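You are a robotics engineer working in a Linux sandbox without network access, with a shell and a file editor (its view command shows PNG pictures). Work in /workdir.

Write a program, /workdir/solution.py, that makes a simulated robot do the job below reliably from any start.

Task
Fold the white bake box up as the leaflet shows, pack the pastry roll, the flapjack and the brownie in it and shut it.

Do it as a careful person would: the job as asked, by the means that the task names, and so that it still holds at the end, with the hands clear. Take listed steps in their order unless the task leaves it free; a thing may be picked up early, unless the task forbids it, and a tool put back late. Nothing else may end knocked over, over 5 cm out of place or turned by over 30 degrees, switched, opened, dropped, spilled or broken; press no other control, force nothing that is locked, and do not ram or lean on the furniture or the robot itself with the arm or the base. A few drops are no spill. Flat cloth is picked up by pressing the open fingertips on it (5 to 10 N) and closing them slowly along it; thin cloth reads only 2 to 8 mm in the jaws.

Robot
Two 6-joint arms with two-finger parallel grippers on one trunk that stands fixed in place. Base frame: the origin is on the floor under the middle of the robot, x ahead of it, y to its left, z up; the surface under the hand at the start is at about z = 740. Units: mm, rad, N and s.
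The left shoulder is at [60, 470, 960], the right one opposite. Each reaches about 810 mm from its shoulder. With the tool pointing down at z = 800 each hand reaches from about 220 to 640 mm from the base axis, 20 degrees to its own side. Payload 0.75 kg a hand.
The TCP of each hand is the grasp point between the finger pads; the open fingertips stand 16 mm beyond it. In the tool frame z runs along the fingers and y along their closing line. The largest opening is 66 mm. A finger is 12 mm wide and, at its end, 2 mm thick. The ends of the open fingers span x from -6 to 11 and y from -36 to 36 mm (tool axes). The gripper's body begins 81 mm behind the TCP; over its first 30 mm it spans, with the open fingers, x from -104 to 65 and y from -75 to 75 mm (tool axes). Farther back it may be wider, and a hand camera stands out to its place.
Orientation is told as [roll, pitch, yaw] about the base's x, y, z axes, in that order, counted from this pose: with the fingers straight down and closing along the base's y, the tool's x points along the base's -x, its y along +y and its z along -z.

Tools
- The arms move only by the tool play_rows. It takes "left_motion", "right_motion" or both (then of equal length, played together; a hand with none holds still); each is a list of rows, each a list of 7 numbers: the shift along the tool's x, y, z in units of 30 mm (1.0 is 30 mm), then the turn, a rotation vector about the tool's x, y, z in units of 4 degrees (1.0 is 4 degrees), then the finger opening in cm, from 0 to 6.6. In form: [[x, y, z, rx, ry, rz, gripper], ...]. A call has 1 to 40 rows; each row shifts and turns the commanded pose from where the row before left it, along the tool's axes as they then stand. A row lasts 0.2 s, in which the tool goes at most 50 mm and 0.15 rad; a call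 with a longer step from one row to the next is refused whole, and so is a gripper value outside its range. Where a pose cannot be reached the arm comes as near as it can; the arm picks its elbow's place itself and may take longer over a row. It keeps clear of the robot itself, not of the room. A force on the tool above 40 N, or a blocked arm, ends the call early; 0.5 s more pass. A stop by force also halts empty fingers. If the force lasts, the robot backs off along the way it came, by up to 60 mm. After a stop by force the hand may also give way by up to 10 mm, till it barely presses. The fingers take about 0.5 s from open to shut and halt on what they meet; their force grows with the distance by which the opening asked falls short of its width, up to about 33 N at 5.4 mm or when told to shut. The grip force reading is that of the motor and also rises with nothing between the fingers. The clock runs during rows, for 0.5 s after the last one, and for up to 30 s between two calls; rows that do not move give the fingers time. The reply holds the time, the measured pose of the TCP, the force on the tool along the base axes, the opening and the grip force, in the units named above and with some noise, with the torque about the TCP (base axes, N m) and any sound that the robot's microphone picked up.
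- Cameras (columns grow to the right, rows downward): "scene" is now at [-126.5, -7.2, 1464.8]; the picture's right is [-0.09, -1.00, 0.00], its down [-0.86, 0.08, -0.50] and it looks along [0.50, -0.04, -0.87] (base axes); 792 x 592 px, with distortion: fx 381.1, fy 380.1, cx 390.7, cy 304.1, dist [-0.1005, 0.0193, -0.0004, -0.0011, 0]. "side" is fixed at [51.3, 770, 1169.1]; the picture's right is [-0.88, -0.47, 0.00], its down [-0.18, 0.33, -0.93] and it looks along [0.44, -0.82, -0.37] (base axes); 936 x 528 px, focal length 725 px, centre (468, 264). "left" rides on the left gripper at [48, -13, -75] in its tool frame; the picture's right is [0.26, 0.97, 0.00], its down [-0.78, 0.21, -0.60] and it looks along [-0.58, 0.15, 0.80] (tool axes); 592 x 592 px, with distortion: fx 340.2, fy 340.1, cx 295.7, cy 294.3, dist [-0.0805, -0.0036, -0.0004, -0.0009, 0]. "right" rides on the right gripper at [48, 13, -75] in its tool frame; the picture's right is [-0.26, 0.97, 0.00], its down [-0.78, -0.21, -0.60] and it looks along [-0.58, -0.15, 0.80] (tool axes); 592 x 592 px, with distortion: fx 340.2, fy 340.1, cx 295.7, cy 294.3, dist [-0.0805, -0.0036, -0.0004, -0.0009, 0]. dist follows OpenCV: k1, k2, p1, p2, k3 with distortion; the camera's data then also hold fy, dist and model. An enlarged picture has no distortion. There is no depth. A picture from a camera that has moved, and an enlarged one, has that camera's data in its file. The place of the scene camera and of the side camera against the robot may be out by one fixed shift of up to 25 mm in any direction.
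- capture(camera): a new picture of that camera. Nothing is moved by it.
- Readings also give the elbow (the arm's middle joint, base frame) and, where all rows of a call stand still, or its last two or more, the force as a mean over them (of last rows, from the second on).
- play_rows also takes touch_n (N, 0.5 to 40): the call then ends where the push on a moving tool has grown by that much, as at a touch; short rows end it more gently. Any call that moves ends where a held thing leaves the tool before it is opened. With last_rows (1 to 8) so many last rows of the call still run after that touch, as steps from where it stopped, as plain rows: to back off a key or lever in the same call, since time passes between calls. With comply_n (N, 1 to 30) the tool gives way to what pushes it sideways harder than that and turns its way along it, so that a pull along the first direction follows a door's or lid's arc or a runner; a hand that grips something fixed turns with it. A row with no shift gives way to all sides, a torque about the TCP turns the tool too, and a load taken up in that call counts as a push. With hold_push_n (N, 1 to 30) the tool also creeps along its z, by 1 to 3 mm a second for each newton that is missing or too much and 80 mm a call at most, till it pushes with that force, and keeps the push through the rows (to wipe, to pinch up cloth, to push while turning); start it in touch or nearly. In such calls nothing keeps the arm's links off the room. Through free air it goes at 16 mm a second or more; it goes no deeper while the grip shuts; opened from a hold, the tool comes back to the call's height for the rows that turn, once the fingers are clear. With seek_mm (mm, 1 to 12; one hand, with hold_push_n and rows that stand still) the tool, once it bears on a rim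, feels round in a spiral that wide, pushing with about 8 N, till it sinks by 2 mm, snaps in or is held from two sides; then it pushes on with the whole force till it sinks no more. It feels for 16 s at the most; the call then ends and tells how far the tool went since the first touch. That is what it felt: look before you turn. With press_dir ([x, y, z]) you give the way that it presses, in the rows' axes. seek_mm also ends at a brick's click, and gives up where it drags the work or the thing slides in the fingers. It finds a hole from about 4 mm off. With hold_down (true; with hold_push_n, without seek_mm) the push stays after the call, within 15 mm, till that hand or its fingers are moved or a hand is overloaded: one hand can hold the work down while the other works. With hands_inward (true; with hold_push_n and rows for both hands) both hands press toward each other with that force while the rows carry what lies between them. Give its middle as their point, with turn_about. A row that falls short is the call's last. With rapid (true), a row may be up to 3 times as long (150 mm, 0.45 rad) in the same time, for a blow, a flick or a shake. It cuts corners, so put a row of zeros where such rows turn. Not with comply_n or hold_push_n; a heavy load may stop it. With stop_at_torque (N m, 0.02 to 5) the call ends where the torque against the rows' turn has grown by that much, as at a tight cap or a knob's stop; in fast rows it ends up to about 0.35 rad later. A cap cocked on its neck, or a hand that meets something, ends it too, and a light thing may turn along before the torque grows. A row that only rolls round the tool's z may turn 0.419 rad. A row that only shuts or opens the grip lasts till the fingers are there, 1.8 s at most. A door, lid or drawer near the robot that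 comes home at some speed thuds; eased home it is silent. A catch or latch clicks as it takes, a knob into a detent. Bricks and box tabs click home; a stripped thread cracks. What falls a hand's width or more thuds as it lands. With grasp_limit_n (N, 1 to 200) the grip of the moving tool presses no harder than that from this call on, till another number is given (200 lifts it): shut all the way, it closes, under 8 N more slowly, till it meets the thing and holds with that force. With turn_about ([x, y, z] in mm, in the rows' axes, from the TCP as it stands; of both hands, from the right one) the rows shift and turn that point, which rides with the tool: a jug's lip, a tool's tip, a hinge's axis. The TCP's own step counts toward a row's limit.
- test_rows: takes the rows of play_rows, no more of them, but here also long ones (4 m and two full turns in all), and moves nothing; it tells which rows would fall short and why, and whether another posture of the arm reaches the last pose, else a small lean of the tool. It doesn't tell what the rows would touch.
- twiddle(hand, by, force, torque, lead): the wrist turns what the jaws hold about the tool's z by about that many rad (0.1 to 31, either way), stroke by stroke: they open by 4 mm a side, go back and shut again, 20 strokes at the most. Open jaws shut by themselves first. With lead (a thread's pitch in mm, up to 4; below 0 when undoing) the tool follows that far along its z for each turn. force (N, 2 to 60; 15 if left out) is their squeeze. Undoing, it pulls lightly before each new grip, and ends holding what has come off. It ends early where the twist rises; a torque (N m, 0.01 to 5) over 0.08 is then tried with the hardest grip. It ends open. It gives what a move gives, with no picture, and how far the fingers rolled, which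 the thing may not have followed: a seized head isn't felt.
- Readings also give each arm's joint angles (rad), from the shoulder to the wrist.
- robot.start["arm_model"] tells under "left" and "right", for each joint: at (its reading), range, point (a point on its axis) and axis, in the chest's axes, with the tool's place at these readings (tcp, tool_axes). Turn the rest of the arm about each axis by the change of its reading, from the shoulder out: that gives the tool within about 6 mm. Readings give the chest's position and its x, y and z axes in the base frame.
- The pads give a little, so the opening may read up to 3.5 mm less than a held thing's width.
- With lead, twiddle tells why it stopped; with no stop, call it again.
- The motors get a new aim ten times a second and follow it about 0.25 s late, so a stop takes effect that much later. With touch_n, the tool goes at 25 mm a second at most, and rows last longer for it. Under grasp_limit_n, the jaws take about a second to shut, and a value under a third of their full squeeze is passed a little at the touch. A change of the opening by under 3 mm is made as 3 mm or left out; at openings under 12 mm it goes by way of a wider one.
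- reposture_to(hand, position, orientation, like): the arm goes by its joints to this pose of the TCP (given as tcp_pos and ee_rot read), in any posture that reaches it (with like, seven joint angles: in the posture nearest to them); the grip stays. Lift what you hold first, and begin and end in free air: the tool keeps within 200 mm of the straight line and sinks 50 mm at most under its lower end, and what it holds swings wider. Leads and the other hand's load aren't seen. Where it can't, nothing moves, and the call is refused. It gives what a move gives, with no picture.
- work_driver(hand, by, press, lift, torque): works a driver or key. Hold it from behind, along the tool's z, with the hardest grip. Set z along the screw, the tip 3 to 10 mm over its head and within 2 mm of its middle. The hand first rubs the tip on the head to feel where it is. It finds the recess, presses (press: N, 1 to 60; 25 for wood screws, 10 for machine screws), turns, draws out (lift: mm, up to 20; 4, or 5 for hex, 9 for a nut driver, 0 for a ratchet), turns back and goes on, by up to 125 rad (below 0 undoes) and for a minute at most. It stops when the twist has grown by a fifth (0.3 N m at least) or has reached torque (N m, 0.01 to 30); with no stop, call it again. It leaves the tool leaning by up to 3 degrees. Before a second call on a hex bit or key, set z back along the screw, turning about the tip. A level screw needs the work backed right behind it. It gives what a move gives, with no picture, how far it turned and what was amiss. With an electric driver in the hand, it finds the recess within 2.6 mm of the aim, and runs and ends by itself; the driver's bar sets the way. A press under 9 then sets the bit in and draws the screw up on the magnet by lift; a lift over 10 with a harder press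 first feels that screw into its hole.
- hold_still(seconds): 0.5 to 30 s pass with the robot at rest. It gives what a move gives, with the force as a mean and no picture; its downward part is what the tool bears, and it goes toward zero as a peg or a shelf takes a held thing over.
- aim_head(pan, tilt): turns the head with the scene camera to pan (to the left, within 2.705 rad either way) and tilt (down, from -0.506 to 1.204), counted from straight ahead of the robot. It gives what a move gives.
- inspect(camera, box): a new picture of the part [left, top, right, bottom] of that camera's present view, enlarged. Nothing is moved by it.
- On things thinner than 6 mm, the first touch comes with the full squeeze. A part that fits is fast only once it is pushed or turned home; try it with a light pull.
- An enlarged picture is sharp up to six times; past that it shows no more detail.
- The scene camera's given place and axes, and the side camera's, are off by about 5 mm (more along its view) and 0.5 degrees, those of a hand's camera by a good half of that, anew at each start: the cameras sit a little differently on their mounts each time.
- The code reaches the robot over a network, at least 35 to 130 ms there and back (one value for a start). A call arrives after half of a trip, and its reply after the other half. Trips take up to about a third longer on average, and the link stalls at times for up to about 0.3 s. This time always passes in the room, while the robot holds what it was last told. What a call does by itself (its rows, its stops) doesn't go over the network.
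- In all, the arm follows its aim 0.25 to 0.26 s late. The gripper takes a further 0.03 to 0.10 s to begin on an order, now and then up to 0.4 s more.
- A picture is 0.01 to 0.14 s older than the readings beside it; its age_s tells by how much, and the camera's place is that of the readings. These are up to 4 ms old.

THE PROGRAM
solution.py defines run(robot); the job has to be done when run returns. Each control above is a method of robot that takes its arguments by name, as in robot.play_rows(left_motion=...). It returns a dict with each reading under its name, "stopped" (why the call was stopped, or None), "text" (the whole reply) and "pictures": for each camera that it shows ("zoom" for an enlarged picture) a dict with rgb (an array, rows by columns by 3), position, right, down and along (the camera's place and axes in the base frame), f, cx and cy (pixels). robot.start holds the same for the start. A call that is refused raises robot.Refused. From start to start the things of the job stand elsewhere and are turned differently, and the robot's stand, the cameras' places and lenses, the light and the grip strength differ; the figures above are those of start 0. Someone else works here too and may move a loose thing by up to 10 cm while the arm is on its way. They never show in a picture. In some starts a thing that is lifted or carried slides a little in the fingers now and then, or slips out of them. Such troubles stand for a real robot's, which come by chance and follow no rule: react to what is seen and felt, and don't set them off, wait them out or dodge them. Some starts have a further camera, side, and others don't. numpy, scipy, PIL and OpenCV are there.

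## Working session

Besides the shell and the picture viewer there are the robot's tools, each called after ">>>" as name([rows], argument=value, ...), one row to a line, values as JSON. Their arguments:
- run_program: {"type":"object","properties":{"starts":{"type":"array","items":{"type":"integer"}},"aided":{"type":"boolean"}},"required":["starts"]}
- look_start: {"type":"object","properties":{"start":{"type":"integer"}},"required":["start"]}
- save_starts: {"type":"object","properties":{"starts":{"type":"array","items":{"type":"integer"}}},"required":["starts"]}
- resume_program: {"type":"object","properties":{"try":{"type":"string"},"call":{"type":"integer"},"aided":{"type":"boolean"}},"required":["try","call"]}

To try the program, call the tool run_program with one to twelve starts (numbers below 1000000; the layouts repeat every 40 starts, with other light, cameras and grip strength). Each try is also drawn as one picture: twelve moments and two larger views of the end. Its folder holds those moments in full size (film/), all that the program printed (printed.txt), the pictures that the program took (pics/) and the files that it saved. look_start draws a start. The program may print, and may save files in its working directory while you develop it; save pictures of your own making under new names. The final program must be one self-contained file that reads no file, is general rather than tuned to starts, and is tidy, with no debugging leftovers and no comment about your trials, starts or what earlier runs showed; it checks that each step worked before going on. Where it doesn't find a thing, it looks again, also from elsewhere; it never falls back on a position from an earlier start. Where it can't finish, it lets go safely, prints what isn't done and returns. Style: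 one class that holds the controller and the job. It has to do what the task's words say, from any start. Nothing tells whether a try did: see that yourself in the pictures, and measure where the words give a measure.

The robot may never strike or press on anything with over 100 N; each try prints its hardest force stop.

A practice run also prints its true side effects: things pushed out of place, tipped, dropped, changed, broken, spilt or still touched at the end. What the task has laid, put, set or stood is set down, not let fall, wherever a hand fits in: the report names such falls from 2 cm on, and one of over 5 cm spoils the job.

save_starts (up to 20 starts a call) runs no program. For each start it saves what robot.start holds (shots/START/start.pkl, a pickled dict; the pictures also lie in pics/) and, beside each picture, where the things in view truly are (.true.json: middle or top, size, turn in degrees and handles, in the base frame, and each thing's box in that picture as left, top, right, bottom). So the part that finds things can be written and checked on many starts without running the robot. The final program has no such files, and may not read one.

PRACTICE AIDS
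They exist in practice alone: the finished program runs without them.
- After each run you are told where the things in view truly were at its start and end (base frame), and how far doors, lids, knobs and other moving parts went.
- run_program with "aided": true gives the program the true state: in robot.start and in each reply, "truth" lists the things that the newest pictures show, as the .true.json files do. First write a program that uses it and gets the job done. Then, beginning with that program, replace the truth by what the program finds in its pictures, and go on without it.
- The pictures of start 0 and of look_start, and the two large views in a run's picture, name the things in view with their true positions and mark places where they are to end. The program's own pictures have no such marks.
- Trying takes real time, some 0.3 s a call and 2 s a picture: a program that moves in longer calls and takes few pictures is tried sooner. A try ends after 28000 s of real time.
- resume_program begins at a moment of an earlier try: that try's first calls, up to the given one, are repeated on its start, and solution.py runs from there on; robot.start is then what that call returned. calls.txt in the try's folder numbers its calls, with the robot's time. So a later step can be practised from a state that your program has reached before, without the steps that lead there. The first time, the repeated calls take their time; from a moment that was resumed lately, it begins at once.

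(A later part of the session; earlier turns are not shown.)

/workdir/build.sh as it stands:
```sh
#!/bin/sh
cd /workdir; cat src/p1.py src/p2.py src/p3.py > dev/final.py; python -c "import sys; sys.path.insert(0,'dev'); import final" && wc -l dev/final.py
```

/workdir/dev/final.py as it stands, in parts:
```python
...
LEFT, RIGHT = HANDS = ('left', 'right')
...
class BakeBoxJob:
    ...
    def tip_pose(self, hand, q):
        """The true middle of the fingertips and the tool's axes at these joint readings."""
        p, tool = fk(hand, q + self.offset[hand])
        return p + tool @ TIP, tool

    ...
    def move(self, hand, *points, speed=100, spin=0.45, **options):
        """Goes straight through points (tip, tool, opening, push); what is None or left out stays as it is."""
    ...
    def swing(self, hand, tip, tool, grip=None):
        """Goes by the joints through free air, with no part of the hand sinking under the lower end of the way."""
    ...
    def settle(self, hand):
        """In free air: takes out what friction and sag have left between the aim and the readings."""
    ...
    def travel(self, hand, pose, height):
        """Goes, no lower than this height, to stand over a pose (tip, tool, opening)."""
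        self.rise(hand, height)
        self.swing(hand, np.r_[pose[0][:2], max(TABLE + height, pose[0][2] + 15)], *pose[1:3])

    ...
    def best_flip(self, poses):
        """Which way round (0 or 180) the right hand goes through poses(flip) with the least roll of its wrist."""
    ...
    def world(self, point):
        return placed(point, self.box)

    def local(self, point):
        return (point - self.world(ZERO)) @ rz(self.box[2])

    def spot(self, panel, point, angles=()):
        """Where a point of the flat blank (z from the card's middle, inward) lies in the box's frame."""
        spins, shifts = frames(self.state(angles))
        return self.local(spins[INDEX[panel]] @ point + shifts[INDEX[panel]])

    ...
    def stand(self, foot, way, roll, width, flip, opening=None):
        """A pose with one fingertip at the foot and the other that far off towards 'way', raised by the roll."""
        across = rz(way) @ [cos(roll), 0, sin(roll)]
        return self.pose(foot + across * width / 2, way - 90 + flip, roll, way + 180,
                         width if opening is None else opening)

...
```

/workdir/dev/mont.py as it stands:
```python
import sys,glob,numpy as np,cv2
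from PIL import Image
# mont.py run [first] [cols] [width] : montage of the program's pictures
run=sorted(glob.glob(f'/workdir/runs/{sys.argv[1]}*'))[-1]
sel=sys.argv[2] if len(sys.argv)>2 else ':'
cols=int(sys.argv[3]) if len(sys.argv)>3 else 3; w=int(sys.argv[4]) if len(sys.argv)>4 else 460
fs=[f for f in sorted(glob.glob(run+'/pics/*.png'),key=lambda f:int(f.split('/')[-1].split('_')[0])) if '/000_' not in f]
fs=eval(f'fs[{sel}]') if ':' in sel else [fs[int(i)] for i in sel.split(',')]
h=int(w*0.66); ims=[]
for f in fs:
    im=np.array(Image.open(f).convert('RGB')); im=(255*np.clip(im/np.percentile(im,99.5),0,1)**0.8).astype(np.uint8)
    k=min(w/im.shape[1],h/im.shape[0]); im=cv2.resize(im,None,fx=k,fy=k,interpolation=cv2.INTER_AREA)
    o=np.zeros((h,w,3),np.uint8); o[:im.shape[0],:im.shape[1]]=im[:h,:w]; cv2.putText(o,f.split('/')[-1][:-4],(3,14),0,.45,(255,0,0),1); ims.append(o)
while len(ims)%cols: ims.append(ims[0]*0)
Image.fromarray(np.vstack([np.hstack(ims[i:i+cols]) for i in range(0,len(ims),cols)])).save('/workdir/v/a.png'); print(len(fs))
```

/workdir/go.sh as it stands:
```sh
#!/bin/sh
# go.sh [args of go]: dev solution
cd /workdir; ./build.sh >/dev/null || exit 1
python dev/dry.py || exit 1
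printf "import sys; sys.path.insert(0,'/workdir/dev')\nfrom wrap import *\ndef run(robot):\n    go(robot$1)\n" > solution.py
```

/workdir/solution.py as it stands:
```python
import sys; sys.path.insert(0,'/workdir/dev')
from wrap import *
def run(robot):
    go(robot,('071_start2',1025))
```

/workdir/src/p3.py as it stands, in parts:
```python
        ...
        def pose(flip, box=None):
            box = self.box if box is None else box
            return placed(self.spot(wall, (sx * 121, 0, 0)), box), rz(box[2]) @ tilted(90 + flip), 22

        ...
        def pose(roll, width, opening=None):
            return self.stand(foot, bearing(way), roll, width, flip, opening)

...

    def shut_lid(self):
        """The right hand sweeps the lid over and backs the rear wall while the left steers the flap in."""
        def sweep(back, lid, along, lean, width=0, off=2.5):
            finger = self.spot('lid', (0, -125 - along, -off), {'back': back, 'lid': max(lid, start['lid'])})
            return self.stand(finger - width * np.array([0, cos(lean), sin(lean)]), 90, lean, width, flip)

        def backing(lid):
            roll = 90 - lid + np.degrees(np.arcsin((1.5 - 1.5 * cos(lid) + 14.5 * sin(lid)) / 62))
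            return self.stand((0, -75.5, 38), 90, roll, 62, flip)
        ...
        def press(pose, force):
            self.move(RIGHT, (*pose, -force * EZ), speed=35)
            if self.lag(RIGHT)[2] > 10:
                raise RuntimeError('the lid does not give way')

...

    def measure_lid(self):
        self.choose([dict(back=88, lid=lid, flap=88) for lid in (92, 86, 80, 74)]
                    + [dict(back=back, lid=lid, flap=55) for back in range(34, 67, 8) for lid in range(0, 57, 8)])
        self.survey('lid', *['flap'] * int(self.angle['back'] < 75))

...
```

```bash
cd /workdir; ./lg 076_start2 1025 1125 v | grep -v 'swing<\|park\|rise<' | cut -c1-130 | head -70
```

```text
[1025] === 18 shut the lid t=2337
[1025] * try (shut)
[1029] ~shut_lid: | l 0,77,40 lag 2,1,-0 w40 g0
[1035] ~shut_lid: | r 0,-234,72 lag 3,-3,1 w0 g20
[1039] ~shut_lid: ba90 li26 | r 0,-33,146 lag 2,-2,1 w0 g21
[1040] ~press<shut_lid: li37 | r -0,-20,132 lag 4,0,4 w0 g20
[1041] ~press<shut_lid: li48 | r -0,-9,115 lag 5,1,5 w0 g20
[1042] ~press<shut_lid: | r 0,-41,85 lag 5,2,5 w0 g20
[1043] ~press<shut_lid: li50 | r 0,-71,66 lag 4,1,3 w66 g0
[1044] ~press<shut_lid: | r 0,-66,61 lag 3,-1,2 w65 g0
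[1045] ~press<shut_lid: | r 0,-56,62 lag 3,-5,1 w63 g1
[1046] ~press<shut_lid: li60 | r -0,-53,60 lag 4,-5,-3 w63 g1
[1047] ~shut_lid: to89 | l 0,75,124 lag 3,1,1 w40 g0
[1051] ~shut_lid: ba87 li63 fl103 | l 0,54,98 lag -1,0,0 w40 g0
[1052] ~press<shut_lid: ba85 li72 fl78 | r -0,-52,58 lag 1,-7,-6 w63 g0
[1053] ~shut_lid: li76 fl69 | l -0,57,89 lag -0,2,-1 w40 g0
[1054] ~press<shut_lid: fl64 | r 0,-51,57 lag -0,-6,-9 w63 g0
[1055] ~shut_lid: ba87 li80 fl62 | l -0,59,80 lag -1,2,-2 w40 g0
[1056] ~press<shut_lid: ba89 fl59 | r -0,-50,55 lag -1,-5,-10 w63 g1
[1057] ~shut_lid: li84 fl57 | l 0,60,71 lag -2,2,-2 w40 g0
[1058] ~press<shut_lid: fl55 | r -0,-49,54 lag -2,-5,-10 w63 g1
[1059] ~shut_lid: ba87 li86 fl49 | l 0,61,64 lag -1,-0,5 w40 g0
[1060] ~press<shut_lid: fl43 | r -0,-48,53 lag -1,-6,-9 w63 g1
[1061] ~shut_lid: | l -0,62,63 lag -1,0,3 w40 g0
[1062] ~press<shut_lid: fl37 | r 0,-47,51 lag -1,-6,-6 w62 g0
[1063] ~shut_lid: ba90 fl41 | l 0,67,63 lag -1,1,-1 w40 g0
[1064] ~press<shut_lid: fl39 | r 0,-46,48 lag -0,-2,-2 w62 g0
[1065] ~shut_lid: fl41 | l 0,127,113 lag -1,3,0 w40 g0
[1066] ~shut_lid: ba88 li76 fl46 | r 0,-52,58 lag 0,2,-0 w62 g0
[1067] ~shut_lid: ba55 li53 | r 0,-112,118 lag 2,2,1 w62 g0
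[1077] look li fl .76/.75/.75: ba52(54) li51(49) fl47
[1077] * try (shut)
[1081] ~shut_lid: | l -0,77,40 lag -1,1,-2 w40 g0
[1087] ~shut_lid: | r -0,-97,167 lag 1,-1,2 w0 g20
[1090] STOP stopped in row 14 (right hand): the force on the tool passed its limit at 44 N (the readings are from after the stop);
[1092] ~shut_lid: ba67 li58 RW89 | r 16,-23,152 lag -0,-0,-1 w0 g0
[1092] TROUBLE stopped in row 14 (right hand): the force on the tool passed its limit at 44 N (the readings are from after the sto
[1094] ~squeeze<withdraw: | l 3,85,19 lag -1,1,-1 w50 g0
[1101] ~squeeze<withdraw: ba69 LBE92 | r 15,-23,149 lag 0,0,0 w28 g0
[1107] look li fl .75/.77/.75: LBE(91) RW88
[1107] * try (shut)
[1111] ~shut_lid: | l -0,77,40 lag -1,-1,0 w40 g0
[1117] ~shut_lid: | r 0,-99,166 lag 1,0,2 w0 g20
[1120] STOP stopped in row 13 (right hand): the force on the tool passed its limit at 40 N (the readings are from after the stop);
[1122] ~shut_lid: ba66 li58 | r 12,-34,149 lag -0,-0,-0 w0 g1
[1122] TROUBLE stopped in row 13 (right hand): the force on the tool passed its limit at 40 N (the readings are from after the sto
[1124] ~squeeze<withdraw: in91 | l 7,74,49 lag -0,0,-0 w50 g0
```

```bash
cd /workdir; cat > /tmp/e.py <<'EOF'
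import sys; sys.path.insert(0,'dev'); from sub import sub
s=open('src/p3.py').read()
a=s.index('    def shut_lid(self):'); b=s.index('    def measure_lid(self):')
new='''    def press(self, pose, force):
        self.move(RIGHT, (*pose, -force * EZ), speed=35)
        if self.lag(RIGHT)[2] > 10:
            raise RuntimeError('the lid does not give way')

    def sweep_lid(self, flip):
        """The right hand swings back wall and lid over, while the left keeps the box from sliding.

        A lid that is creased already is pushed close to its hinge, or its wings would come down on the ears.
        """
        def sweep(back, lid, along, lean, width=0, off=2.5):
            finger = self.spot('lid', (0, -125 - along, -off), {'back': back, 'lid': max(lid, self.angle['lid'])})
            return self.stand(finger - width * np.array([0, cos(lean), sin(lean)]), 90, lean, width, flip)

        back, lid, ahead = self.angle['back'], self.angle['lid'], rz(self.box[2]) @ EY
        if lid < 25:
            lean = min(70, 150 - back - lid)
            path = [(back, 0, 122, lean), (70, 0, 114, min(lean, 62)), (90, 0, 110, min(lean, 58)), (90, 12, 106, 56),
                    (90, 25, 102, 54), (90, 36, 96, 50), (90, 48, 90, 45), (90, 48, 46, 32)]
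        else:
            path = [(back, lid, 16, 48), (max(back, 70), lid + 4, 28, 40), (90, lid + 4, 43, 32), (90, 48, 43, 32)]
        stop, tool, _ = self.pose((0, 77, 40), -90, 48, 90)
        self.travel(LEFT, (stop + 25 * ahead, tool, 40), 90)
        self.move(LEFT, (stop + 12 * ahead,), (stop,), speed=50, grasp_limit_n=200)
        self.settle(LEFT)
        tip, tool, _ = sweep(*path[0], 0, 22)
        self.swing(RIGHT, tip - 60 * ahead + 40 * EZ, tool, 0)
        self.move(RIGHT, (tip,), grasp_limit_n=200)
        self.settle(RIGHT)
        self.doubt.update(dict.fromkeys(('back', 'lid', 'flap'), 25))
        for step in (*path, (90, 48, 43, 32, 65)):
            self.press(sweep(*step), 0)
        self.press(self.stand((0, -90, 40), 90, 42, 64, flip), 0)

    def shut_lid(self):
        """The right hand backs the rear wall while the left, astride the flap's hinge, takes the flap into the box."""
        def backing(lid):
            roll = 90 - lid + np.degrees(np.arcsin((1.5 - 1.5 * cos(lid) + 14.5 * sin(lid)) / 62))
            return self.stand((0, -75.5, 38), 90, roll, 62, flip)

        def astride(lid, flap, along=26, off=1.5):
            point = self.spot('flap', (0, -263.2 - along, -off), {'back': 89, 'lid': lid, 'flap': flap})
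            tool = rz(self.box[2]) @ rx(35 - lid) @ DOWN
            return self.world(point) - tool[:, 1] * 16.5, tool, 33

        flap, ahead = self.angle['flap'], rz(self.box[2]) @ EY
        flip = self.best_flip(lambda f: [self.stand((0, y, z), 90, lean, 0, f)
                                         for y, z, lean in ((-220, 90, 68), (-78, 162, 58), (-50, 50, 15))])
        self.sweep_lid(flip)
        self.press(backing(max(50, min(self.angle['lid'], 58))), 0)
        self.press(backing(58), 2)
        lid = np.clip(56.5 - 1.2 * self.lag(RIGHT)[2], 52, 63)
        tip, tool, grip = astride(lid, flap, 31, 16)
        self.move(LEFT, (self.aim(LEFT) + 30 * ahead,), (tip + 70 * ahead + 10 * EZ, tool, grip), (tip,))
        self.settle(LEFT)
        self.move(LEFT, *[astride(lid, *step) for step in np.linspace((flap, 31), (110, 26), 5)], speed=30)
        self.move(LEFT, *[astride(angle, 110) for angle in np.linspace(lid, 77, 4)[1:]], speed=30)
        for angle in (68, 78):
            self.press(backing(angle), 4)
        tip, tool, _ = astride(77, 110)
        self.move(LEFT, (tip - 20 * tool[:, 2], None, 36), (tip - 80 * tool[:, 2],), speed=50)
        self.press(backing(86), 4)
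        self.move(RIGHT, (self.aim(RIGHT) - 6 * ahead + 10 * EZ, None, None, ZERO), speed=20)
        self.move(RIGHT, (self.aim(RIGHT) - 60 * ahead + 60 * EZ,), speed=50)
        self.measure_lid()

'''
open('src/p3.py','w').write(s[:a]+new+s[b:])
EOF
python /tmp/e.py; ./go.sh ",('071_start2',1025),fine=('shut_lid',)"
```

```text
dry (388, -37, 4) 518 calls
dry (444, -196, -156) 548 calls
```

>>> resume_program(try="071_start2", call=1025, aided=true)

```text
start 2: the program ran to its end; ended at 2505 s after 69 calls; force stops 0; side effects: none; picture: runs/077_start2/film.png
truly, at the start (base frame, mm): white bake box middle [417.0, -145.0, 741.0], turned -175.0 degrees; pastry roll middle [467.0, 250.0, 758.0], turned 52.0 degrees; white bake box inside top [417.0, -147.0, 743.0], turned -175.0 degrees; flapjack middle [523.0, 200.0, 755.0], turned 43.0 degrees; brownie middle [581.0, 147.0, 756.0], turned 56.0 degrees; white bake box right side middle [300.0, -155.0, 741.0], turned to 0.0 degrees (shut 90.0, open 0.0); white bake box right front ear middle [291.0, -56.0, 741.0], turned to -0.0 degrees (shut 90.0, open 0.0); white bake box right back ear middle [309.0, -254.0, 741.0], turned to 0.0 degrees (shut 90.0, open 0.0); white bake box front wall middle [408.0, -45.0, 741.0], turned to -0.0 degrees (shut 90.0, open 0.0); white bake box wall top middle [405.0, -17.0, 741.0], turned to -0.0 degrees (shut 90.0, open 0.0); white bake box back wall middle [426.0, -244.0, 741.0], turned to -0.0 degrees (shut 90.0, open 0.0); white bake box inner wall middle [403.0, 12.0, 741.0], turned to -0.0 degrees (shut 90.0, open 0.0); white bake box left side middle [533.0, -134.0, 741.0], turned to 0.0 degrees (shut 90.0, open 0.0); white bake box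 right lid wing middle [328.0, -351.0, 741.0], turned to 0.0 degrees (shut 90.0, open 0.0); white bake box left front ear middle [524.0, -35.0, 741.0], turned to -0.0 degrees (shut 90.0, open 0.0); white bake box lid middle [434.0, -338.0, 741.0], turned to 0.0 degrees (shut 90.0, open 0.0)
truly, at the end (base frame, mm): white bake box middle [358.0, -134.0, 741.0], turned -162.0 degrees; pastry roll middle [306.0, -162.0, 757.0], turned -68.0 degrees; flapjack middle [411.0, -124.0, 754.0], turned -73.0 degrees; brownie middle [360.0, -139.0, 755.0], turned 18.0 degrees; orange t-shirt middle [534.0, 504.0, 775.0], its own corners (two of the hem, then the upper outer ends) [[594.0, 528.0, 741.0], [543.0, 481.0, 741.0], [428.0, 515.0, 741.0], [510.0, 543.0, 741.0]], the middle of its top edge [518.0, 525.0, 817.0], 17% lying open; white bake box right back ear middle [321.0, -221.0, 767.0], turned to 89.4 degrees (shut 90.0, open 0.0); lens cloth middle [487.0, -826.0, 756.0], its own corners [[459.0, -752.0, 741.0], [467.0, -833.0, 741.0], [551.0, -942.0, 741.0], [429.0, -852.0, 741.0]], 24% lying open; white bake box back wall middle [382.0, -205.0, 767.0], turned to 87.6 degrees (shut 90.0, open 0.0); baking sheet middle [523.0, 200.0, 744.0], turned 48.0 degrees; white bake box right lid wing middle [277.0, -165.0, 772.0], turned to 90.2 degrees (shut 90.0, open 0.0); white bake box right side middle [271.0, -163.0, 767.0], turned to 89.4 degrees (shut 90.0, open 0.0); white bake box left back ear middle [441.0, -181.0, 767.0], turned to 89.5 degrees (shut 90.0, open 0.0)
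truly, parts that move: white bake box right side turns from 90 (shut) to 0 (open) degrees: 0 at the start, 0 to 89.4 on the way, 89.4 at the end; white bake box right front ear turns from 90 (shut) to 0 (open) degrees: -0 at the start, -0 to 90.2 on the way, 89.6 at the end; white bake box right back ear turns from 90 (shut) to 0 (open) degrees: 0 at the start, 0 to 90.1 on the way, 89.4 at the end; white bake box front wall turns from 90 (shut) to 0 (open) degrees: -0 at the start, -0 to 90.5 on the way, 89.4 at the end; white bake box wall top turns from 90 (shut) to 0 (open) degrees: -0 at the start, -0 to 90.2 on the way, 88.9 at the end; white bake box back wall turns from 90 (shut) to 0 (open) degrees: -0 at the start, -0 to 90.5 on the way, 87.6 at the end; white bake box inner wall turns from 90 (shut) to 0 (open) degrees: -0 at the start, -0 to 90.3 on the way, 90.3 at the end; white bake box left side turns from 90 (shut) to 0 (open) degrees: 0 at the start, 0 to 89.4 on the way, 89.4 at the end
ended at step 19 call 1094 time 2505.4
```

```bash
cd /workdir; ./lg 077_start2 1025 1125 v | grep -v 'swing<\|park\|rise<' | cut -c1-130 | head -60
```

```text
[1025] === 18 shut the lid t=2337
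[1025] * try (shut)
[1029] ~sweep_lid<shut_lid: | l 0,77,40 lag 2,1,0 w40 g0
[1035] ~sweep_lid<shut_lid: | r 0,-234,72 lag 3,-3,1 w0 g20
[1039] ~press<sweep_lid: ba35 | r 0,-224,89 lag -0,1,0 w0 g20
[1040] ~press<sweep_lid: ba68 li6 | r 0,-133,156 lag 1,-2,-3 w0 g20
[1041] ~press<sweep_lid: ba88 | r 0,-77,163 lag 1,-1,-1 w0 g20
[1042] ~press<sweep_lid: ba90 li14 | r -0,-54,157 lag 1,-2,-1 w0 g20
[1043] ~press<sweep_lid: li26 | r -0,-33,146 lag 1,-2,1 w0 g20
[1044] ~press<sweep_lid: li37 | r -0,-20,132 lag 3,1,3 w0 g21
[1045] ~press<sweep_lid: li48 | r -0,-9,115 lag 4,1,5 w0 g20
[1046] ~press<sweep_lid: | r 0,-41,85 lag 6,2,5 w0 g20
[1047] ~press<sweep_lid: li50 | r -0,-71,66 lag 2,1,3 w66 g1
[1048] ~press<sweep_lid: | r 0,-66,61 lag 2,-1,2 w65 g0
[1049] ~press<shut_lid: | r 0,-56,62 lag 1,-5,-0 w63 g2
[1050] ~press<shut_lid: li60 | r -0,-53,60 lag 2,-6,-3 w63 g1
[1051] ~shut_lid: | l 0,107,40 lag -1,-0,1 w40 g0
[1052] ~shut_lid: | l -0,134,141 lag -1,1,3 w34 g0
[1053] ~shut_lid: | l -0,64,131 lag 2,1,2 w34 g0
[1057] ~shut_lid: li58 | l -0,57,118 lag -1,-1,3 w34 g0
[1058] ~shut_lid: fl70 | l -0,53,113 lag 0,-2,4 w34 g0
[1059] ~shut_lid: fl80 | l -0,47,109 lag 0,1,3 w34 g1
[1060] ~shut_lid: fl91 | l 0,41,106 lag -0,1,3 w34 g2
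[1061] ~shut_lid: fl103 | l -0,35,105 lag -0,2,2 w34 g1
[1062] ~shut_lid: li64 fl108 | l 0,40,94 lag 0,-1,5 w32 g3
[1063] ~shut_lid: li69 | l 0,43,83 lag 0,0,4 w32 g3
[1064] ~shut_lid: li75 | l -0,46,71 lag 1,1,4 w32 g3
[1065] ~press<shut_lid: ba89 | r 0,-50,56 lag -0,-2,-6 w63 g1
[1066] ~press<shut_lid: ba90 fl110 | r -0,-48,52 lag 2,-4,0 w62 g0
[1067] ~shut_lid: li76 fl97 | l -0,99,130 lag -1,3,-0 w35 g0
[1068] ~press<shut_lid: li85 fl94 | r 0,-46,48 lag 1,-1,-1 w62 g0
[1069] ~shut_lid: ba87 li88 fl91 | r 0,-52,58 lag -0,2,-2 w62 g0
[1070] ~shut_lid: | r 0,-112,118 lag 2,2,1 w62 g0
[1079] look li .97/.96/.97: ba87 li(88) fl(88)
[1079] * try (shut)
[1083] look r .97/.97: fl91(88)
[1084] ~descend<press_lid: | r -0,50,79 lag 1,1,2 w50 g0
[1087] ~press_lid: li92 fl87 | r 0,50,54 lag -1,0,0 w50 g0
[1094] look li .98/.98/.98: li(94) fl(88)
[1094] = end: ba88 LBE90 RS89 RBE89 RW90
```

```bash
cd /workdir; cat > dev/exp.py <<'EOF'
from wrap import *
class X(Lab):
    n=0; k=0
    def sweep_lid(self,flip):
        self.n+=1; self.k=0; super().sweep_lid(flip)
    def move(self,hand,*p,**o):
        who=sys._getframe(1).f_code.co_name
        if who=='shut_lid' and hand==LEFT:
            self.k+=1
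            if self.n==1 and self.k==3: raise RuntimeError('test 1')
            if self.n==2 and self.k>1: return
        super().move(hand,*p,**o)
EOF
printf "import sys; sys.path.insert(0,'/workdir/dev')\nfrom exp import *\ndef run(robot):\n    go(robot,('071_start2',1025),cls=X)\n" > solution.py
```

```text
(no output)
```

>>> resume_program(try="071_start2", call=1025, aided=true)

```text
start 2: the program ran to its end; ended at 2561 s after 102 calls; force stops 0; side effects: bake box lid is still touched; picture: runs/078_start2/film.png
truly, at the start (base frame, mm): white bake box middle [417.0, -145.0, 741.0], turned -175.0 degrees; pastry roll middle [467.0, 250.0, 758.0], turned 52.0 degrees; white bake box inside top [417.0, -147.0, 743.0], turned -175.0 degrees; flapjack middle [523.0, 200.0, 755.0], turned 43.0 degrees; brownie middle [581.0, 147.0, 756.0], turned 56.0 degrees; white bake box right side middle [300.0, -155.0, 741.0], turned to 0.0 degrees (shut 90.0, open 0.0); white bake box right front ear middle [291.0, -56.0, 741.0], turned to -0.0 degrees (shut 90.0, open 0.0); white bake box right back ear middle [309.0, -254.0, 741.0], turned to 0.0 degrees (shut 90.0, open 0.0); white bake box front wall middle [408.0, -45.0, 741.0], turned to -0.0 degrees (shut 90.0, open 0.0); white bake box wall top middle [405.0, -17.0, 741.0], turned to -0.0 degrees (shut 90.0, open 0.0); white bake box back wall middle [426.0, -244.0, 741.0], turned to -0.0 degrees (shut 90.0, open 0.0); white bake box inner wall middle [403.0, 12.0, 741.0], turned to -0.0 degrees (shut 90.0, open 0.0); white bake box left side middle [533.0, -134.0, 741.0], turned to 0.0 degrees (shut 90.0, open 0.0); white bake box right lid wing middle [328.0, -351.0, 741.0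], turned to 0.0 degrees (shut 90.0, open 0.0); white bake box left front ear middle [524.0, -35.0, 741.0], turned to -0.0 degrees (shut 90.0, open 0.0); white bake box lid middle [434.0, -338.0, 741.0], turned to 0.0 degrees (shut 90.0, open 0.0)
truly, at the end (base frame, mm): white bake box middle [298.0, -482.0, 781.0], turned 179.0 degrees; pastry roll middle [238.0, -460.0, 786.0], turned -90.0 degrees; white bake box inside top [298.0, -483.0, 784.0], turned 179.0 degrees; flapjack middle [352.0, -458.0, 780.0], turned -91.0 degrees; brownie middle [296.0, -440.0, 770.0], turned -1.0 degrees; white bake box lid middle [297.0, -525.0, 934.0], turned to 37.6 degrees (shut 90.0, open 0.0); white bake box lid flap middle [298.0, -474.0, 997.0], turned to 59.6 degrees (shut 90.0, open 0.0); white bake box left lid wing middle [385.0, -508.0, 928.0], turned to 88.5 degrees (shut 90.0, open 0.0); white bake box right lid wing middle [210.0, -504.0, 928.0], turned to 90.3 degrees (shut 90.0, open 0.0); white bake box back wall middle [296.0, -550.0, 847.0], turned to 45.4 degrees (shut 90.0, open 0.0); white bake box left back ear middle [360.0, -530.0, 842.0], turned to 88.4 degrees (shut 90.0, open 0.0); white bake box right back ear middle [233.0, -527.0, 842.0], turned to 88.7 degrees (shut 90.0, open 0.0); white bake box left side middle [390.0, -470.0, 803.0], turned to 89.1 degrees (shut 90.0, open 0.0); white bake box right side middle [206.0, -467.0, 803.0], turned to 89.1 degrees (shut 90.0, open 0.0); white bake box wall top middle [299.0, -395.0, 786.0], turned to 88.9 degrees (shut 90.0, open 0.0); white bake box inner wall middle [299.0, -412.0, 767.0], turned to 90.4 degrees (shut 90.0, open 0.0)
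truly, parts that move: white bake box right side turns from 90 (shut) to 0 (open) degrees: 0 at the start, 0 to 89.2 on the way, 89.1 at the end; white bake box right front ear turns from 90 (shut) to 0 (open) degrees: -0 at the start, -0 to 89.8 on the way, 89.6 at the end; white bake box right back ear turns from 90 (shut) to 0 (open) degrees: 0 at the start, 0 to 90.1 on the way, 88.7 at the end; white bake box front wall turns from 90 (shut) to 0 (open) degrees: -0 at the start, -0 to 89.7 on the way, 89.4 at the end; white bake box wall top turns from 90 (shut) to 0 (open) degrees: -0 at the start, -0 to 90.2 on the way, 88.9 at the end; white bake box back wall turns from 90 (shut) to 0 (open) degrees: -0 at the start, -0 to 90.5 on the way, 45.4 at the end; white bake box inner wall turns from 90 (shut) to 0 (open) degrees: -0 at the start, -0 to 90.4 on the way, 90.4 at the end; white bake box left side turns from 90 (shut) to 0 (open) degrees: 0 at the start, 0 to 89.2 on the way, 89.1 at the end
[1055] trying again, as test 1
[1113] trying again, as the box is not to be made out
[1123] stopped, as the box is not to be made out; not done: shut the lid
ended at step 18 call 1127 time 2560.9
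```

```bash
cd /workdir; ./lg 078_start2 1052 1325 v | grep -v 'swing<\|rise<' | cut -c1-130 | head -80
```

```text
[1055] ~shut_lid: ba84 li66 fl103 | l -0,35,105 lag 1,2,-1 w34 g2
[1055] TROUBLE test 1
[1057] ~squeeze: fl96 | l 1,38,101 lag -0,1,-2 w44 g0
[1058] ~rise: fl90 | l 1,38,110 lag 1,0,1 w42 g1
[1064] ~squeeze: li58 | r 1,-54,60 lag -0,-0,-0 w65 g0
[1065] ~rise: ba62 li42 | r 1,-54,166 lag 3,2,1 w66 g0
[1070] look li fl .83/.83/.83: ba49 li36(38) fl60
[1070] * try (shut)
[1074] ~sweep_lid: | l 0,77,40 lag 1,1,-3 w39 g0
[1080] ~sweep_lid: | r -0,-131,54 lag 1,-2,1 w0 g21
[1082] ~press: ba54 | r 0,-112,55 lag -0,-1,-3 w0 g21
[1083] ~press: ba76 li39 | r -0,-83,76 lag -0,1,-3 w0 g20
[1084] ~press: ba90 li45 | r -0,-47,86 lag 3,-0,-1 w0 g20
[1085] ~press: li48 | r 0,-44,83 lag 4,0,2 w0 g20
[1086] ~press: ba84 li58 | r -0,-71,66 lag 2,1,1 w65 g0
[1087] ~press: li57 | r 0,-66,61 lag 1,-0,1 w65 g0
[1088] ~press: ba90 li49 | r -0,-56,62 lag 2,-3,0 w62 g1
[1089] ~press: li60 | r 0,-53,60 lag -0,-3,-4 w62 g0
[1090] ~shut_lid: | l 0,65,127 lag -1,1,-0 w34 g0
[1094] ~press: li71 | r -0,-50,56 lag 0,-0,-5 w62 g0
[1095] ~press: li82 | r -0,-48,52 lag -0,-1,-5 w62 g0
[1096] ~press: li86 fl36 | r 0,-46,48 lag 1,-1,-2 w62 g0
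[1097] ~shut_lid: li74 fl47 | r -0,-52,58 lag 1,2,-1 w62 g0
[1098] ~shut_lid: ba82 li60 fl50 | r -0,-112,118 lag 1,3,-1 w62 g0
[1103] ~rise: TILT42 ba33 li24 | r -0,-112,227 lag 2,2,-1 w62 g0
[1108] look FAILED li fl .03/.17/.20/.19: TILT33 ba45(65) li38(56) fl60(55)
[1110] look FAILED li fl .14/.21/.22/.21: TILT33 ba45(65) li38(56) fl60(55)
[1112] look FAILED li fl .14/.05/.31/.35: TILT33 ba45(65) li38(56) fl60(55)
[1113] TROUBLE the box is not to be made out
[1115] ~squeeze: TILT33 | l -567,-303,210 lag 0,-0,-0 w65 g0
[1117] ~squeeze: TILT33 | r 489,-371,208 lag -0,0,-0 w66 g0
[1118] look FAILED .19/.29/.30/.26: TILT33 ba45(65) li38(56) fl60(55)
[1120] look FAILED .20/.16/.30/.27: TILT33 ba45(65) li38(56) fl60(55)
[1122] look FAILED .21/.25/.30/.28: TILT33 ba45(65) li38(56) fl60(55)
[1125] ~squeeze: TILT33 | l -567,-303,210 lag 0,0,-0 w65 g0
[1127] ~squeeze: TILT33 | r 488,-370,208 lag -1,0,-0 w66 g0
```

```bash
cd /workdir; ls runs/078_start2/film; python dev/mont.py 078_start2 -14:-8 3 500; awk '$1>=1097 && $1<=1106' runs/078_start2/trace.txt | sed 's/q \[[^]]*\] sent/sent/'
```

```text
00_2337s.png
01_2467s.png
02_2467s.png
03_2548s.png
04_2549s.png
05_2550s.png
06_2550s.png
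07_2555s.png
08_2556s.png
09_2557s.png
10_2557s.png
11_2561s.png
6
1097 play r 3 sent-q [-2, -42, 4, -2, 2, 1] F 10,6,-6 T [0.14, -0.31, -0.15]
1098 play r 9 sent-q [-4, -42, -11, -1, 7, -8] F 0,1,-8 T [0.12, -0.3, -0.21]
1099 play l 35 sent-q [3, -37, 3, -5, 3, 3] F 13,-7,-1 T [-0.17, -0.3, 0.06]
1100 play l 35 sent-q [-3, -29, 7, 2, -1, -9] F 14,-1,0 T [-0.11, -0.35, 0.06]
1101 play l 7 sent-q [3, -20, 2, -2, 4, 0] F 12,1,1 T [0.08, -0.31, -0.01]
1102 repo l 0 sent-q [3, -20, 2, -1, 1, -1] F 0,-0,5 T [-0.01, 0.09, 0.03]
1103 play r 6 sent-q [-3, -44, -9, 2, 2, 2] F 1,2,-8 T [0.12, -0.42, -0.12]
1104 play r 35 sent-q [-7, -35, 5, -3, -4, -8] F 13,-1,-1 T [0.16, 0.36, -0.11]
1105 play r 11 sent-q [-6, -31, 5, -4, -6, -6] F 11,-4,0 T [0.27, 0.21, -0.1]
1106 repo r 0 sent-q [-6, -32, 4, -1, -6, -7] F -2,-0,3 T [-0.01, -0.07, 0.04]
```

View /workdir/runs/078_start2/film.png

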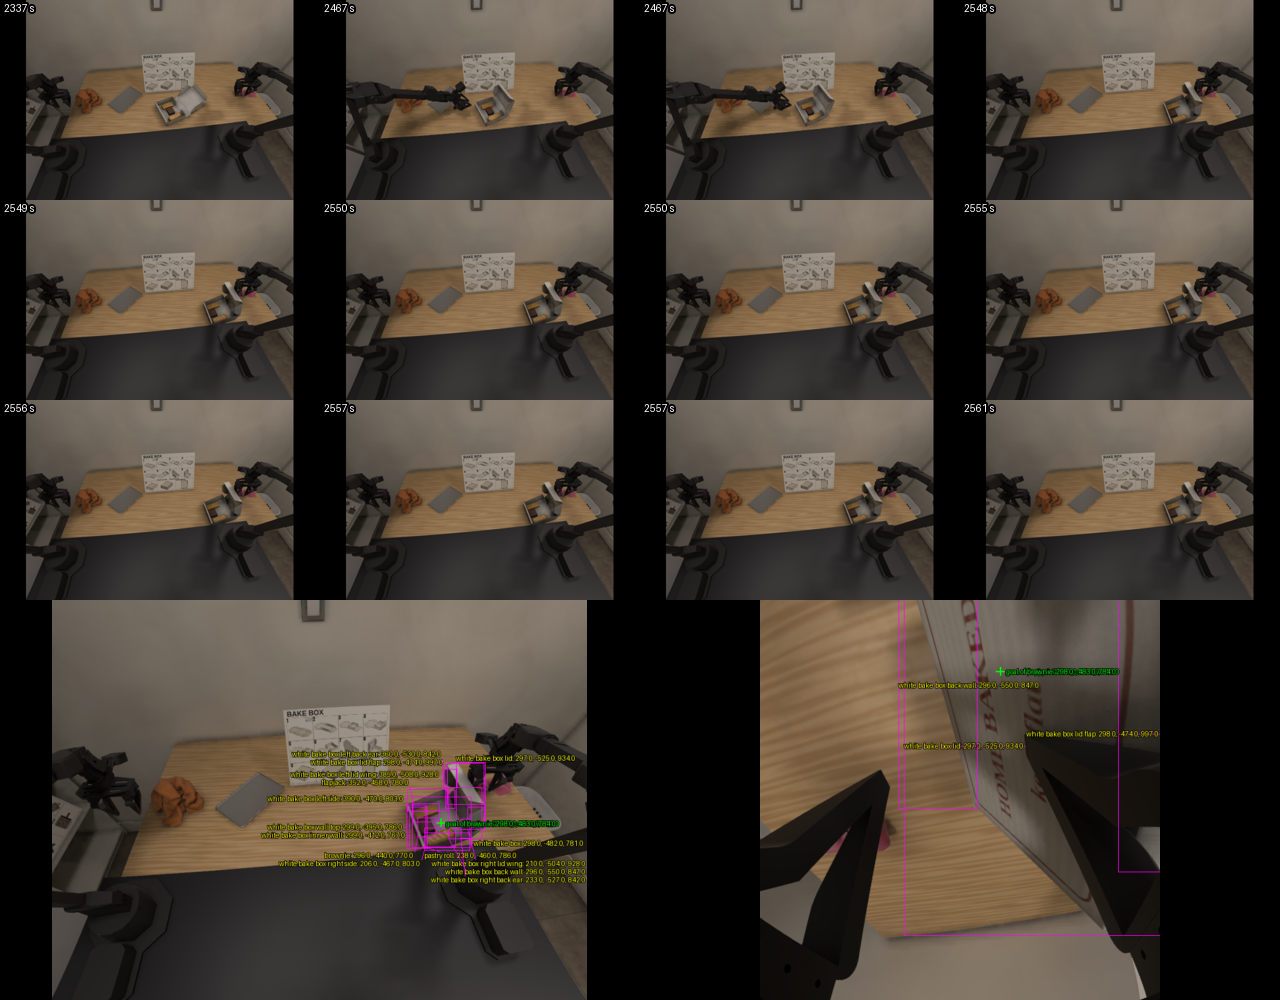

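```bash
cd /workdir; cat > /tmp/e.py <<'EOF'
import sys; sys.path.insert(0,'dev'); from sub import sub
sub('p3','''    def shut_lid(self):
        """The right hand backs''','''    def tuck_flap(self, flip):
        """The right hand backs''')
sub('p3','''        flip = self.best_flip(lambda f: [self.stand((0, y, z), 90, lean, 0, f)
                                         for y, z, lean in ((-220, 90, 68), (-78, 162, 58), (-50, 50, 15))])
        self.sweep_lid(flip)
        self.press(backing(max''','''        self.press(backing(max''')
sub('p3','''        self.move(LEFT, (tip - 20 * tool[:, 2], None, 36), (tip - 80 * tool[:, 2],), speed=50)
        self.press(backing(86), 4)
        self.move(RIGHT, (self.aim(RIGHT) - 6 * ahead + 10 * EZ, None, None, ZERO), speed=20)
        self.move(RIGHT, (self.aim(RIGHT) - 60 * ahead + 60 * EZ,), speed=50)
        self.measure_lid()
''','''        self.move(LEFT, (tip - 20 * tool[:, 2], None, 36), (tip - 50 * tool[:, 2],), speed=50)
        self.press(backing(86), 4)

    def leave_lid(self, flip):
        """Both hands back away before they rise, so that a lid which springs up again cannot hook on them."""
        tip, tool = self.tip_pose(LEFT, self.goal[LEFT])
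        self.move(LEFT, (tip - 60 * tool[:, 2],), speed=60)
        x, y, z = self.local(self.aim(RIGHT))
        if abs(x) < 60:
            self.move(RIGHT, (self.world((x, y - 6, z + 10)), None, None, ZERO), speed=20)
            self.move(RIGHT, *[self.pose((0, behind, height), flip, lean, -90)
                               for behind, height, lean in ((-170, 95, 40), (-270, 110, 55)) if behind < y], speed=70)

    def shut_lid(self):
        flip = self.best_flip(lambda f: [self.stand((0, y, z), 90, lean, 0, f)
                                         for y, z, lean in ((-220, 90, 68), (-78, 162, 58), (-50, 50, 15))])
        try:
            self.sweep_lid(flip)
            self.tuck_flap(flip)
        finally:
            self.leave_lid(flip)
        self.measure_lid()
''')
s=open('dev/exp.py').read().replace("who=='shut_lid'","who=='tuck_flap'"); open('dev/exp.py','w').write(s)
EOF
python /tmp/e.py; ./go.sh; printf "import sys; sys.path.insert(0,'/workdir/dev')\nfrom exp import *\ndef run(robot):\n    go(robot,('071_start2',1025),cls=X)\n" > solution.py
```

```text
dry (388, -37, 4) 519 calls
dry (444, -196, -156) 549 calls
```

>>> resume_program(try="071_start2", call=1025, aided=true)

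```text
start 2: the program ran to its end; ended at 2705 s after 143 calls; force stops 0; side effects: none; picture: runs/079_start2/film.png
truly, at the start (base frame, mm): white bake box middle [417.0, -145.0, 741.0], turned -175.0 degrees; pastry roll middle [467.0, 250.0, 758.0], turned 52.0 degrees; white bake box inside top [417.0, -147.0, 743.0], turned -175.0 degrees; flapjack middle [523.0, 200.0, 755.0], turned 43.0 degrees; brownie middle [581.0, 147.0, 756.0], turned 56.0 degrees; white bake box right side middle [300.0, -155.0, 741.0], turned to 0.0 degrees (shut 90.0, open 0.0); white bake box right front ear middle [291.0, -56.0, 741.0], turned to -0.0 degrees (shut 90.0, open 0.0); white bake box right back ear middle [309.0, -254.0, 741.0], turned to 0.0 degrees (shut 90.0, open 0.0); white bake box front wall middle [408.0, -45.0, 741.0], turned to -0.0 degrees (shut 90.0, open 0.0); white bake box wall top middle [405.0, -17.0, 741.0], turned to -0.0 degrees (shut 90.0, open 0.0); white bake box back wall middle [426.0, -244.0, 741.0], turned to -0.0 degrees (shut 90.0, open 0.0); white bake box inner wall middle [403.0, 12.0, 741.0], turned to -0.0 degrees (shut 90.0, open 0.0); white bake box left side middle [533.0, -134.0, 741.0], turned to 0.0 degrees (shut 90.0, open 0.0); white bake box right lid wing middle [328.0, -351.0, 741.0], turned to 0.0 degrees (shut 90.0, open 0.0); white bake box left front ear middle [524.0, -35.0, 741.0], turned to -0.0 degrees (shut 90.0, open 0.0); white bake box lid middle [434.0, -338.0, 741.0], turned to 0.0 degrees (shut 90.0, open 0.0)
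truly, at the end (base frame, mm): white bake box middle [356.0, -135.0, 741.0], turned -161.0 degrees; pastry roll middle [304.0, -164.0, 757.0], turned -68.0 degrees; flapjack middle [409.0, -126.0, 754.0], turned -73.0 degrees; brownie middle [358.0, -141.0, 755.0], turned 19.0 degrees; orange t-shirt middle [534.0, 504.0, 775.0], its own corners (two of the hem, then the upper outer ends) [[594.0, 528.0, 741.0], [543.0, 481.0, 741.0], [428.0, 515.0, 741.0], [510.0, 543.0, 741.0]], the middle of its top edge [518.0, 525.0, 817.0], 17% lying open; white bake box right back ear middle [319.0, -223.0, 767.0], turned to 89.5 degrees (shut 90.0, open 0.0); lens cloth middle [487.0, -826.0, 756.0], its own corners [[459.0, -752.0, 741.0], [467.0, -833.0, 741.0], [551.0, -942.0, 741.0], [429.0, -852.0, 741.0]], 24% lying open; white bake box back wall middle [380.0, -206.0, 767.0], turned to 87.6 degrees (shut 90.0, open 0.0); baking sheet middle [523.0, 200.0, 744.0], turned 48.0 degrees; white bake box right lid wing middle [275.0, -167.0, 772.0], turned to 89.6 degrees (shut 90.0, open 0.0); white bake box right side middle [269.0, -165.0, 767.0], turned to 89.4 degrees (shut 90.0, open 0.0); white bake box left back ear middle [438.0, -182.0, 767.0], turned to 89.5 degrees (shut 90.0, open 0.0)
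truly, parts that move: white bake box right side turns from 90 (shut) to 0 (open) degrees: 0 at the start, 0 to 89.4 on the way, 89.4 at the end; white bake box right front ear turns from 90 (shut) to 0 (open) degrees: -0 at the start, -0 to 90.7 on the way, 89.6 at the end; white bake box right back ear turns from 90 (shut) to 0 (open) degrees: 0 at the start, 0 to 90.1 on the way, 89.5 at the end; white bake box front wall turns from 90 (shut) to 0 (open) degrees: -0 at the start, -0 to 90.5 on the way, 89.4 at the end; white bake box wall top turns from 90 (shut) to 0 (open) degrees: -0 at the start, -0 to 90.2 on the way, 88.5 at the end; white bake box back wall turns from 90 (shut) to 0 (open) degrees: -0 at the start, -0 to 90.5 on the way, 87.6 at the end; white bake box inner wall turns from 90 (shut) to 0 (open) degrees: -0 at the start, -0 to 90.7 on the way, 90.7 at the end; white bake box left side turns from 90 (shut) to 0 (open) degrees: 0 at the start, 0 to 89.4 on the way, 89.4 at the end
[1058] trying again, as test 1
ended at step 19 call 1168 time 2704.6
```

```bash
cd /workdir; ./lg 079_start2 1054 1325 v | grep -v 'swing<\|rise<' | cut -c1-130 | head -80
```

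```text
[1055] ~tuck_flap: ba87 li64 fl97 | l -0,36,103 lag 0,1,-1 w34 g2
[1056] ~leave_lid: ba90 li60 fl58 | l -0,63,157 lag -1,-0,3 w32 g0
[1057] ~leave_lid: li49 | r 0,-59,70 lag -1,-1,-3 w62 g0
[1058] ~leave_lid: ba49 li35 | r -0,-270,110 lag 2,-1,0 w62 g0
[1058] TROUBLE test 1
[1060] ~squeeze: | l -0,65,154 lag -1,-0,-1 w42 g0
[1066] ~squeeze: | r 3,-272,108 lag 0,0,-0 w66 g0
[1067] ~rise: | r 3,-272,166 lag 0,-0,-1 w66 g0
[1072] look li fl .82/.82/.82: ba49 li35
[1072] * try (shut)
[1076] ~sweep_lid: | l 0,77,40 lag 1,2,-3 w40 g0
[1082] ~sweep_lid: | r 0,-130,54 lag 0,-4,-0 w0 g20
[1086] ~press: ba58 | r 0,-111,56 lag -2,-1,-2 w0 g20
[1087] ~press: ba77 li38 | r -0,-85,77 lag 1,-0,-2 w0 g20
[1088] ~press: ba90 li45 | r 0,-50,88 lag 2,1,-1 w0 g20
[1089] ~press: li51 | r -0,-44,83 lag 2,0,0 w0 g20
[1090] ~press: ba86 li57 | r -0,-71,66 lag 3,-1,1 w66 g1
[1091] ~press: ba88 li55 | r -0,-66,61 lag 1,-1,1 w65 g1
[1092] ~press: ba90 li50 | r 0,-56,62 lag 2,-5,-0 w63 g1
[1093] ~press: li59 | r -0,-53,60 lag 1,-5,-3 w63 g1
[1094] ~tuck_flap: to89 | l -0,63,132 lag -2,1,1 w34 g0
[1098] ~press: li72 | r 0,-50,56 lag -1,-1,-6 w62 g0
[1099] ~press: li82 | r 0,-48,52 lag -1,-1,-5 w62 g0
[1100] ~press: li85 fl40 | r 0,-46,48 lag 0,-2,-1 w62 g0
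[1101] ~leave_lid: | l -0,88,186 lag 0,1,2 w34 g0
[1102] ~leave_lid: ba88 li77 fl46 | r 0,-52,58 lag 1,1,-0 w63 g0
[1103] ~leave_lid: ba51 li47 | r -0,-270,110 lag 2,-1,0 w63 g0
[1108] ~rise: | r 0,-270,230 lag 2,-1,-1 w63 g0
[1113] look li fl .78/.76/.77: ba51(55) li47(43) fl47
[1113] * try (shut)
[1117] ~sweep_lid: | l 0,77,40 lag 1,-1,-1 w40 g0
[1123] ~sweep_lid: | r 0,-123,62 lag 1,0,1 w0 g19
[1127] ~press: ba63 | r -0,-104,59 lag 0,-0,-1 w0 g19
[1128] ~press: ba74 li49 | r 0,-81,75 lag 1,0,-2 w0 g18
[1129] ~press: ba85 li59 | r -0,-44,84 lag 2,1,-1 w0 g19
[1130] ~press: | r 0,-44,83 lag 3,1,-1 w0 g19
[1131] ~press: ba82 li61 | r -0,-71,66 lag 2,0,1 w65 g0
[1132] ~press: | r -0,-66,61 lag 1,-0,1 w65 g0
[1133] ~press: ba90 li52 | r 0,-56,62 lag 2,-3,-1 w62 g1
[1134] ~press: li62 | r 0,-53,60 lag -0,-3,-6 w62 g1
[1135] ~tuck_flap: | l 0,67,130 lag -2,2,-1 w34 g0
[1137] ~tuck_flap: ba84 li68 fl100 | l -0,38,100 lag 1,1,-0 w34 g1
[1138] ~tuck_flap: ba86 li79 | l 0,46,71 lag 0,1,2 w34 g1
[1139] ~press: | r 0,-50,56 lag -1,-3,-6 w62 g1
[1140] ~press: li83 | r 0,-48,52 lag 0,-4,-2 w62 g0
[1141] ~tuck_flap: fl93 | l 0,79,108 lag -2,1,1 w37 g0
[1142] ~press: ba89 li88 | r -0,-46,48 lag 0,-1,-1 w62 g0
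[1143] ~leave_lid: fl91 | l 0,119,153 lag -1,0,1 w37 g0
[1144] ~leave_lid: | r 0,-52,58 lag -2,1,-3 w62 g0
[1145] ~leave_lid: | r 0,-270,110 lag 2,1,1 w62 g0
[1149] ~rise: | r 0,-270,229 lag 2,-1,-2 w62 g0
[1154] look li .97/.97/.97: ba87 li(90) fl(87) LW(91)
[1154] * try (shut)
[1158] look r .98/.98: to88 fl90(87) LW88(91)
[1159] ~descend: | r 0,50,79 lag 1,2,1 w50 g0
[1161] ~press_lid: li92 fl87 | r 0,50,54 lag -1,1,0 w50 g0
[1163] ~rise: | r 0,50,79 lag -0,0,-3 w50 g0
[1168] look li .98/.98/.99: li(94) fl(87) LW(91)
[1168] = end: ba88 LBE90 RS89(91) RBE90 RW90
```

```bash
cd /workdir; nproc; ./go.sh; cp dev/final.py dev/final_080.py; awk 'length>120' dev/final.py; cat > rs <<'EOF'
#!/bin/sh
# rs NNN: one line per step for each start of a batch
for d in /workdir/runs/$1_*; do echo "## $(basename $d): $(tail -1 $d/printed.txt | cut -c1-100)"; grep -h 'TROUBLE\|STOP\|FAILED\|REFUSED' $d/log.txt | grep -v 'held thing' | cut -c1-140 | head -${2:-8}; awk '/=== /{if(s!="")printf "%s:%d ",s,n; s=$3; n=0} /\* try/&&!/\(place\)/{n++} END{printf "%s:%d\n",s,n}' $d/log.txt; done
EOF
chmod +x rs
```

```text
2
dry (388, -37, 4) 519 calls
dry (444, -196, -156) 549 calls
    good = outline | (white[k] & (breadth > 2) & (ends | EDGE_SLOT | ((k == INDEX['lid']) & (up[k] > 0.9) & (face < 0))))
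```

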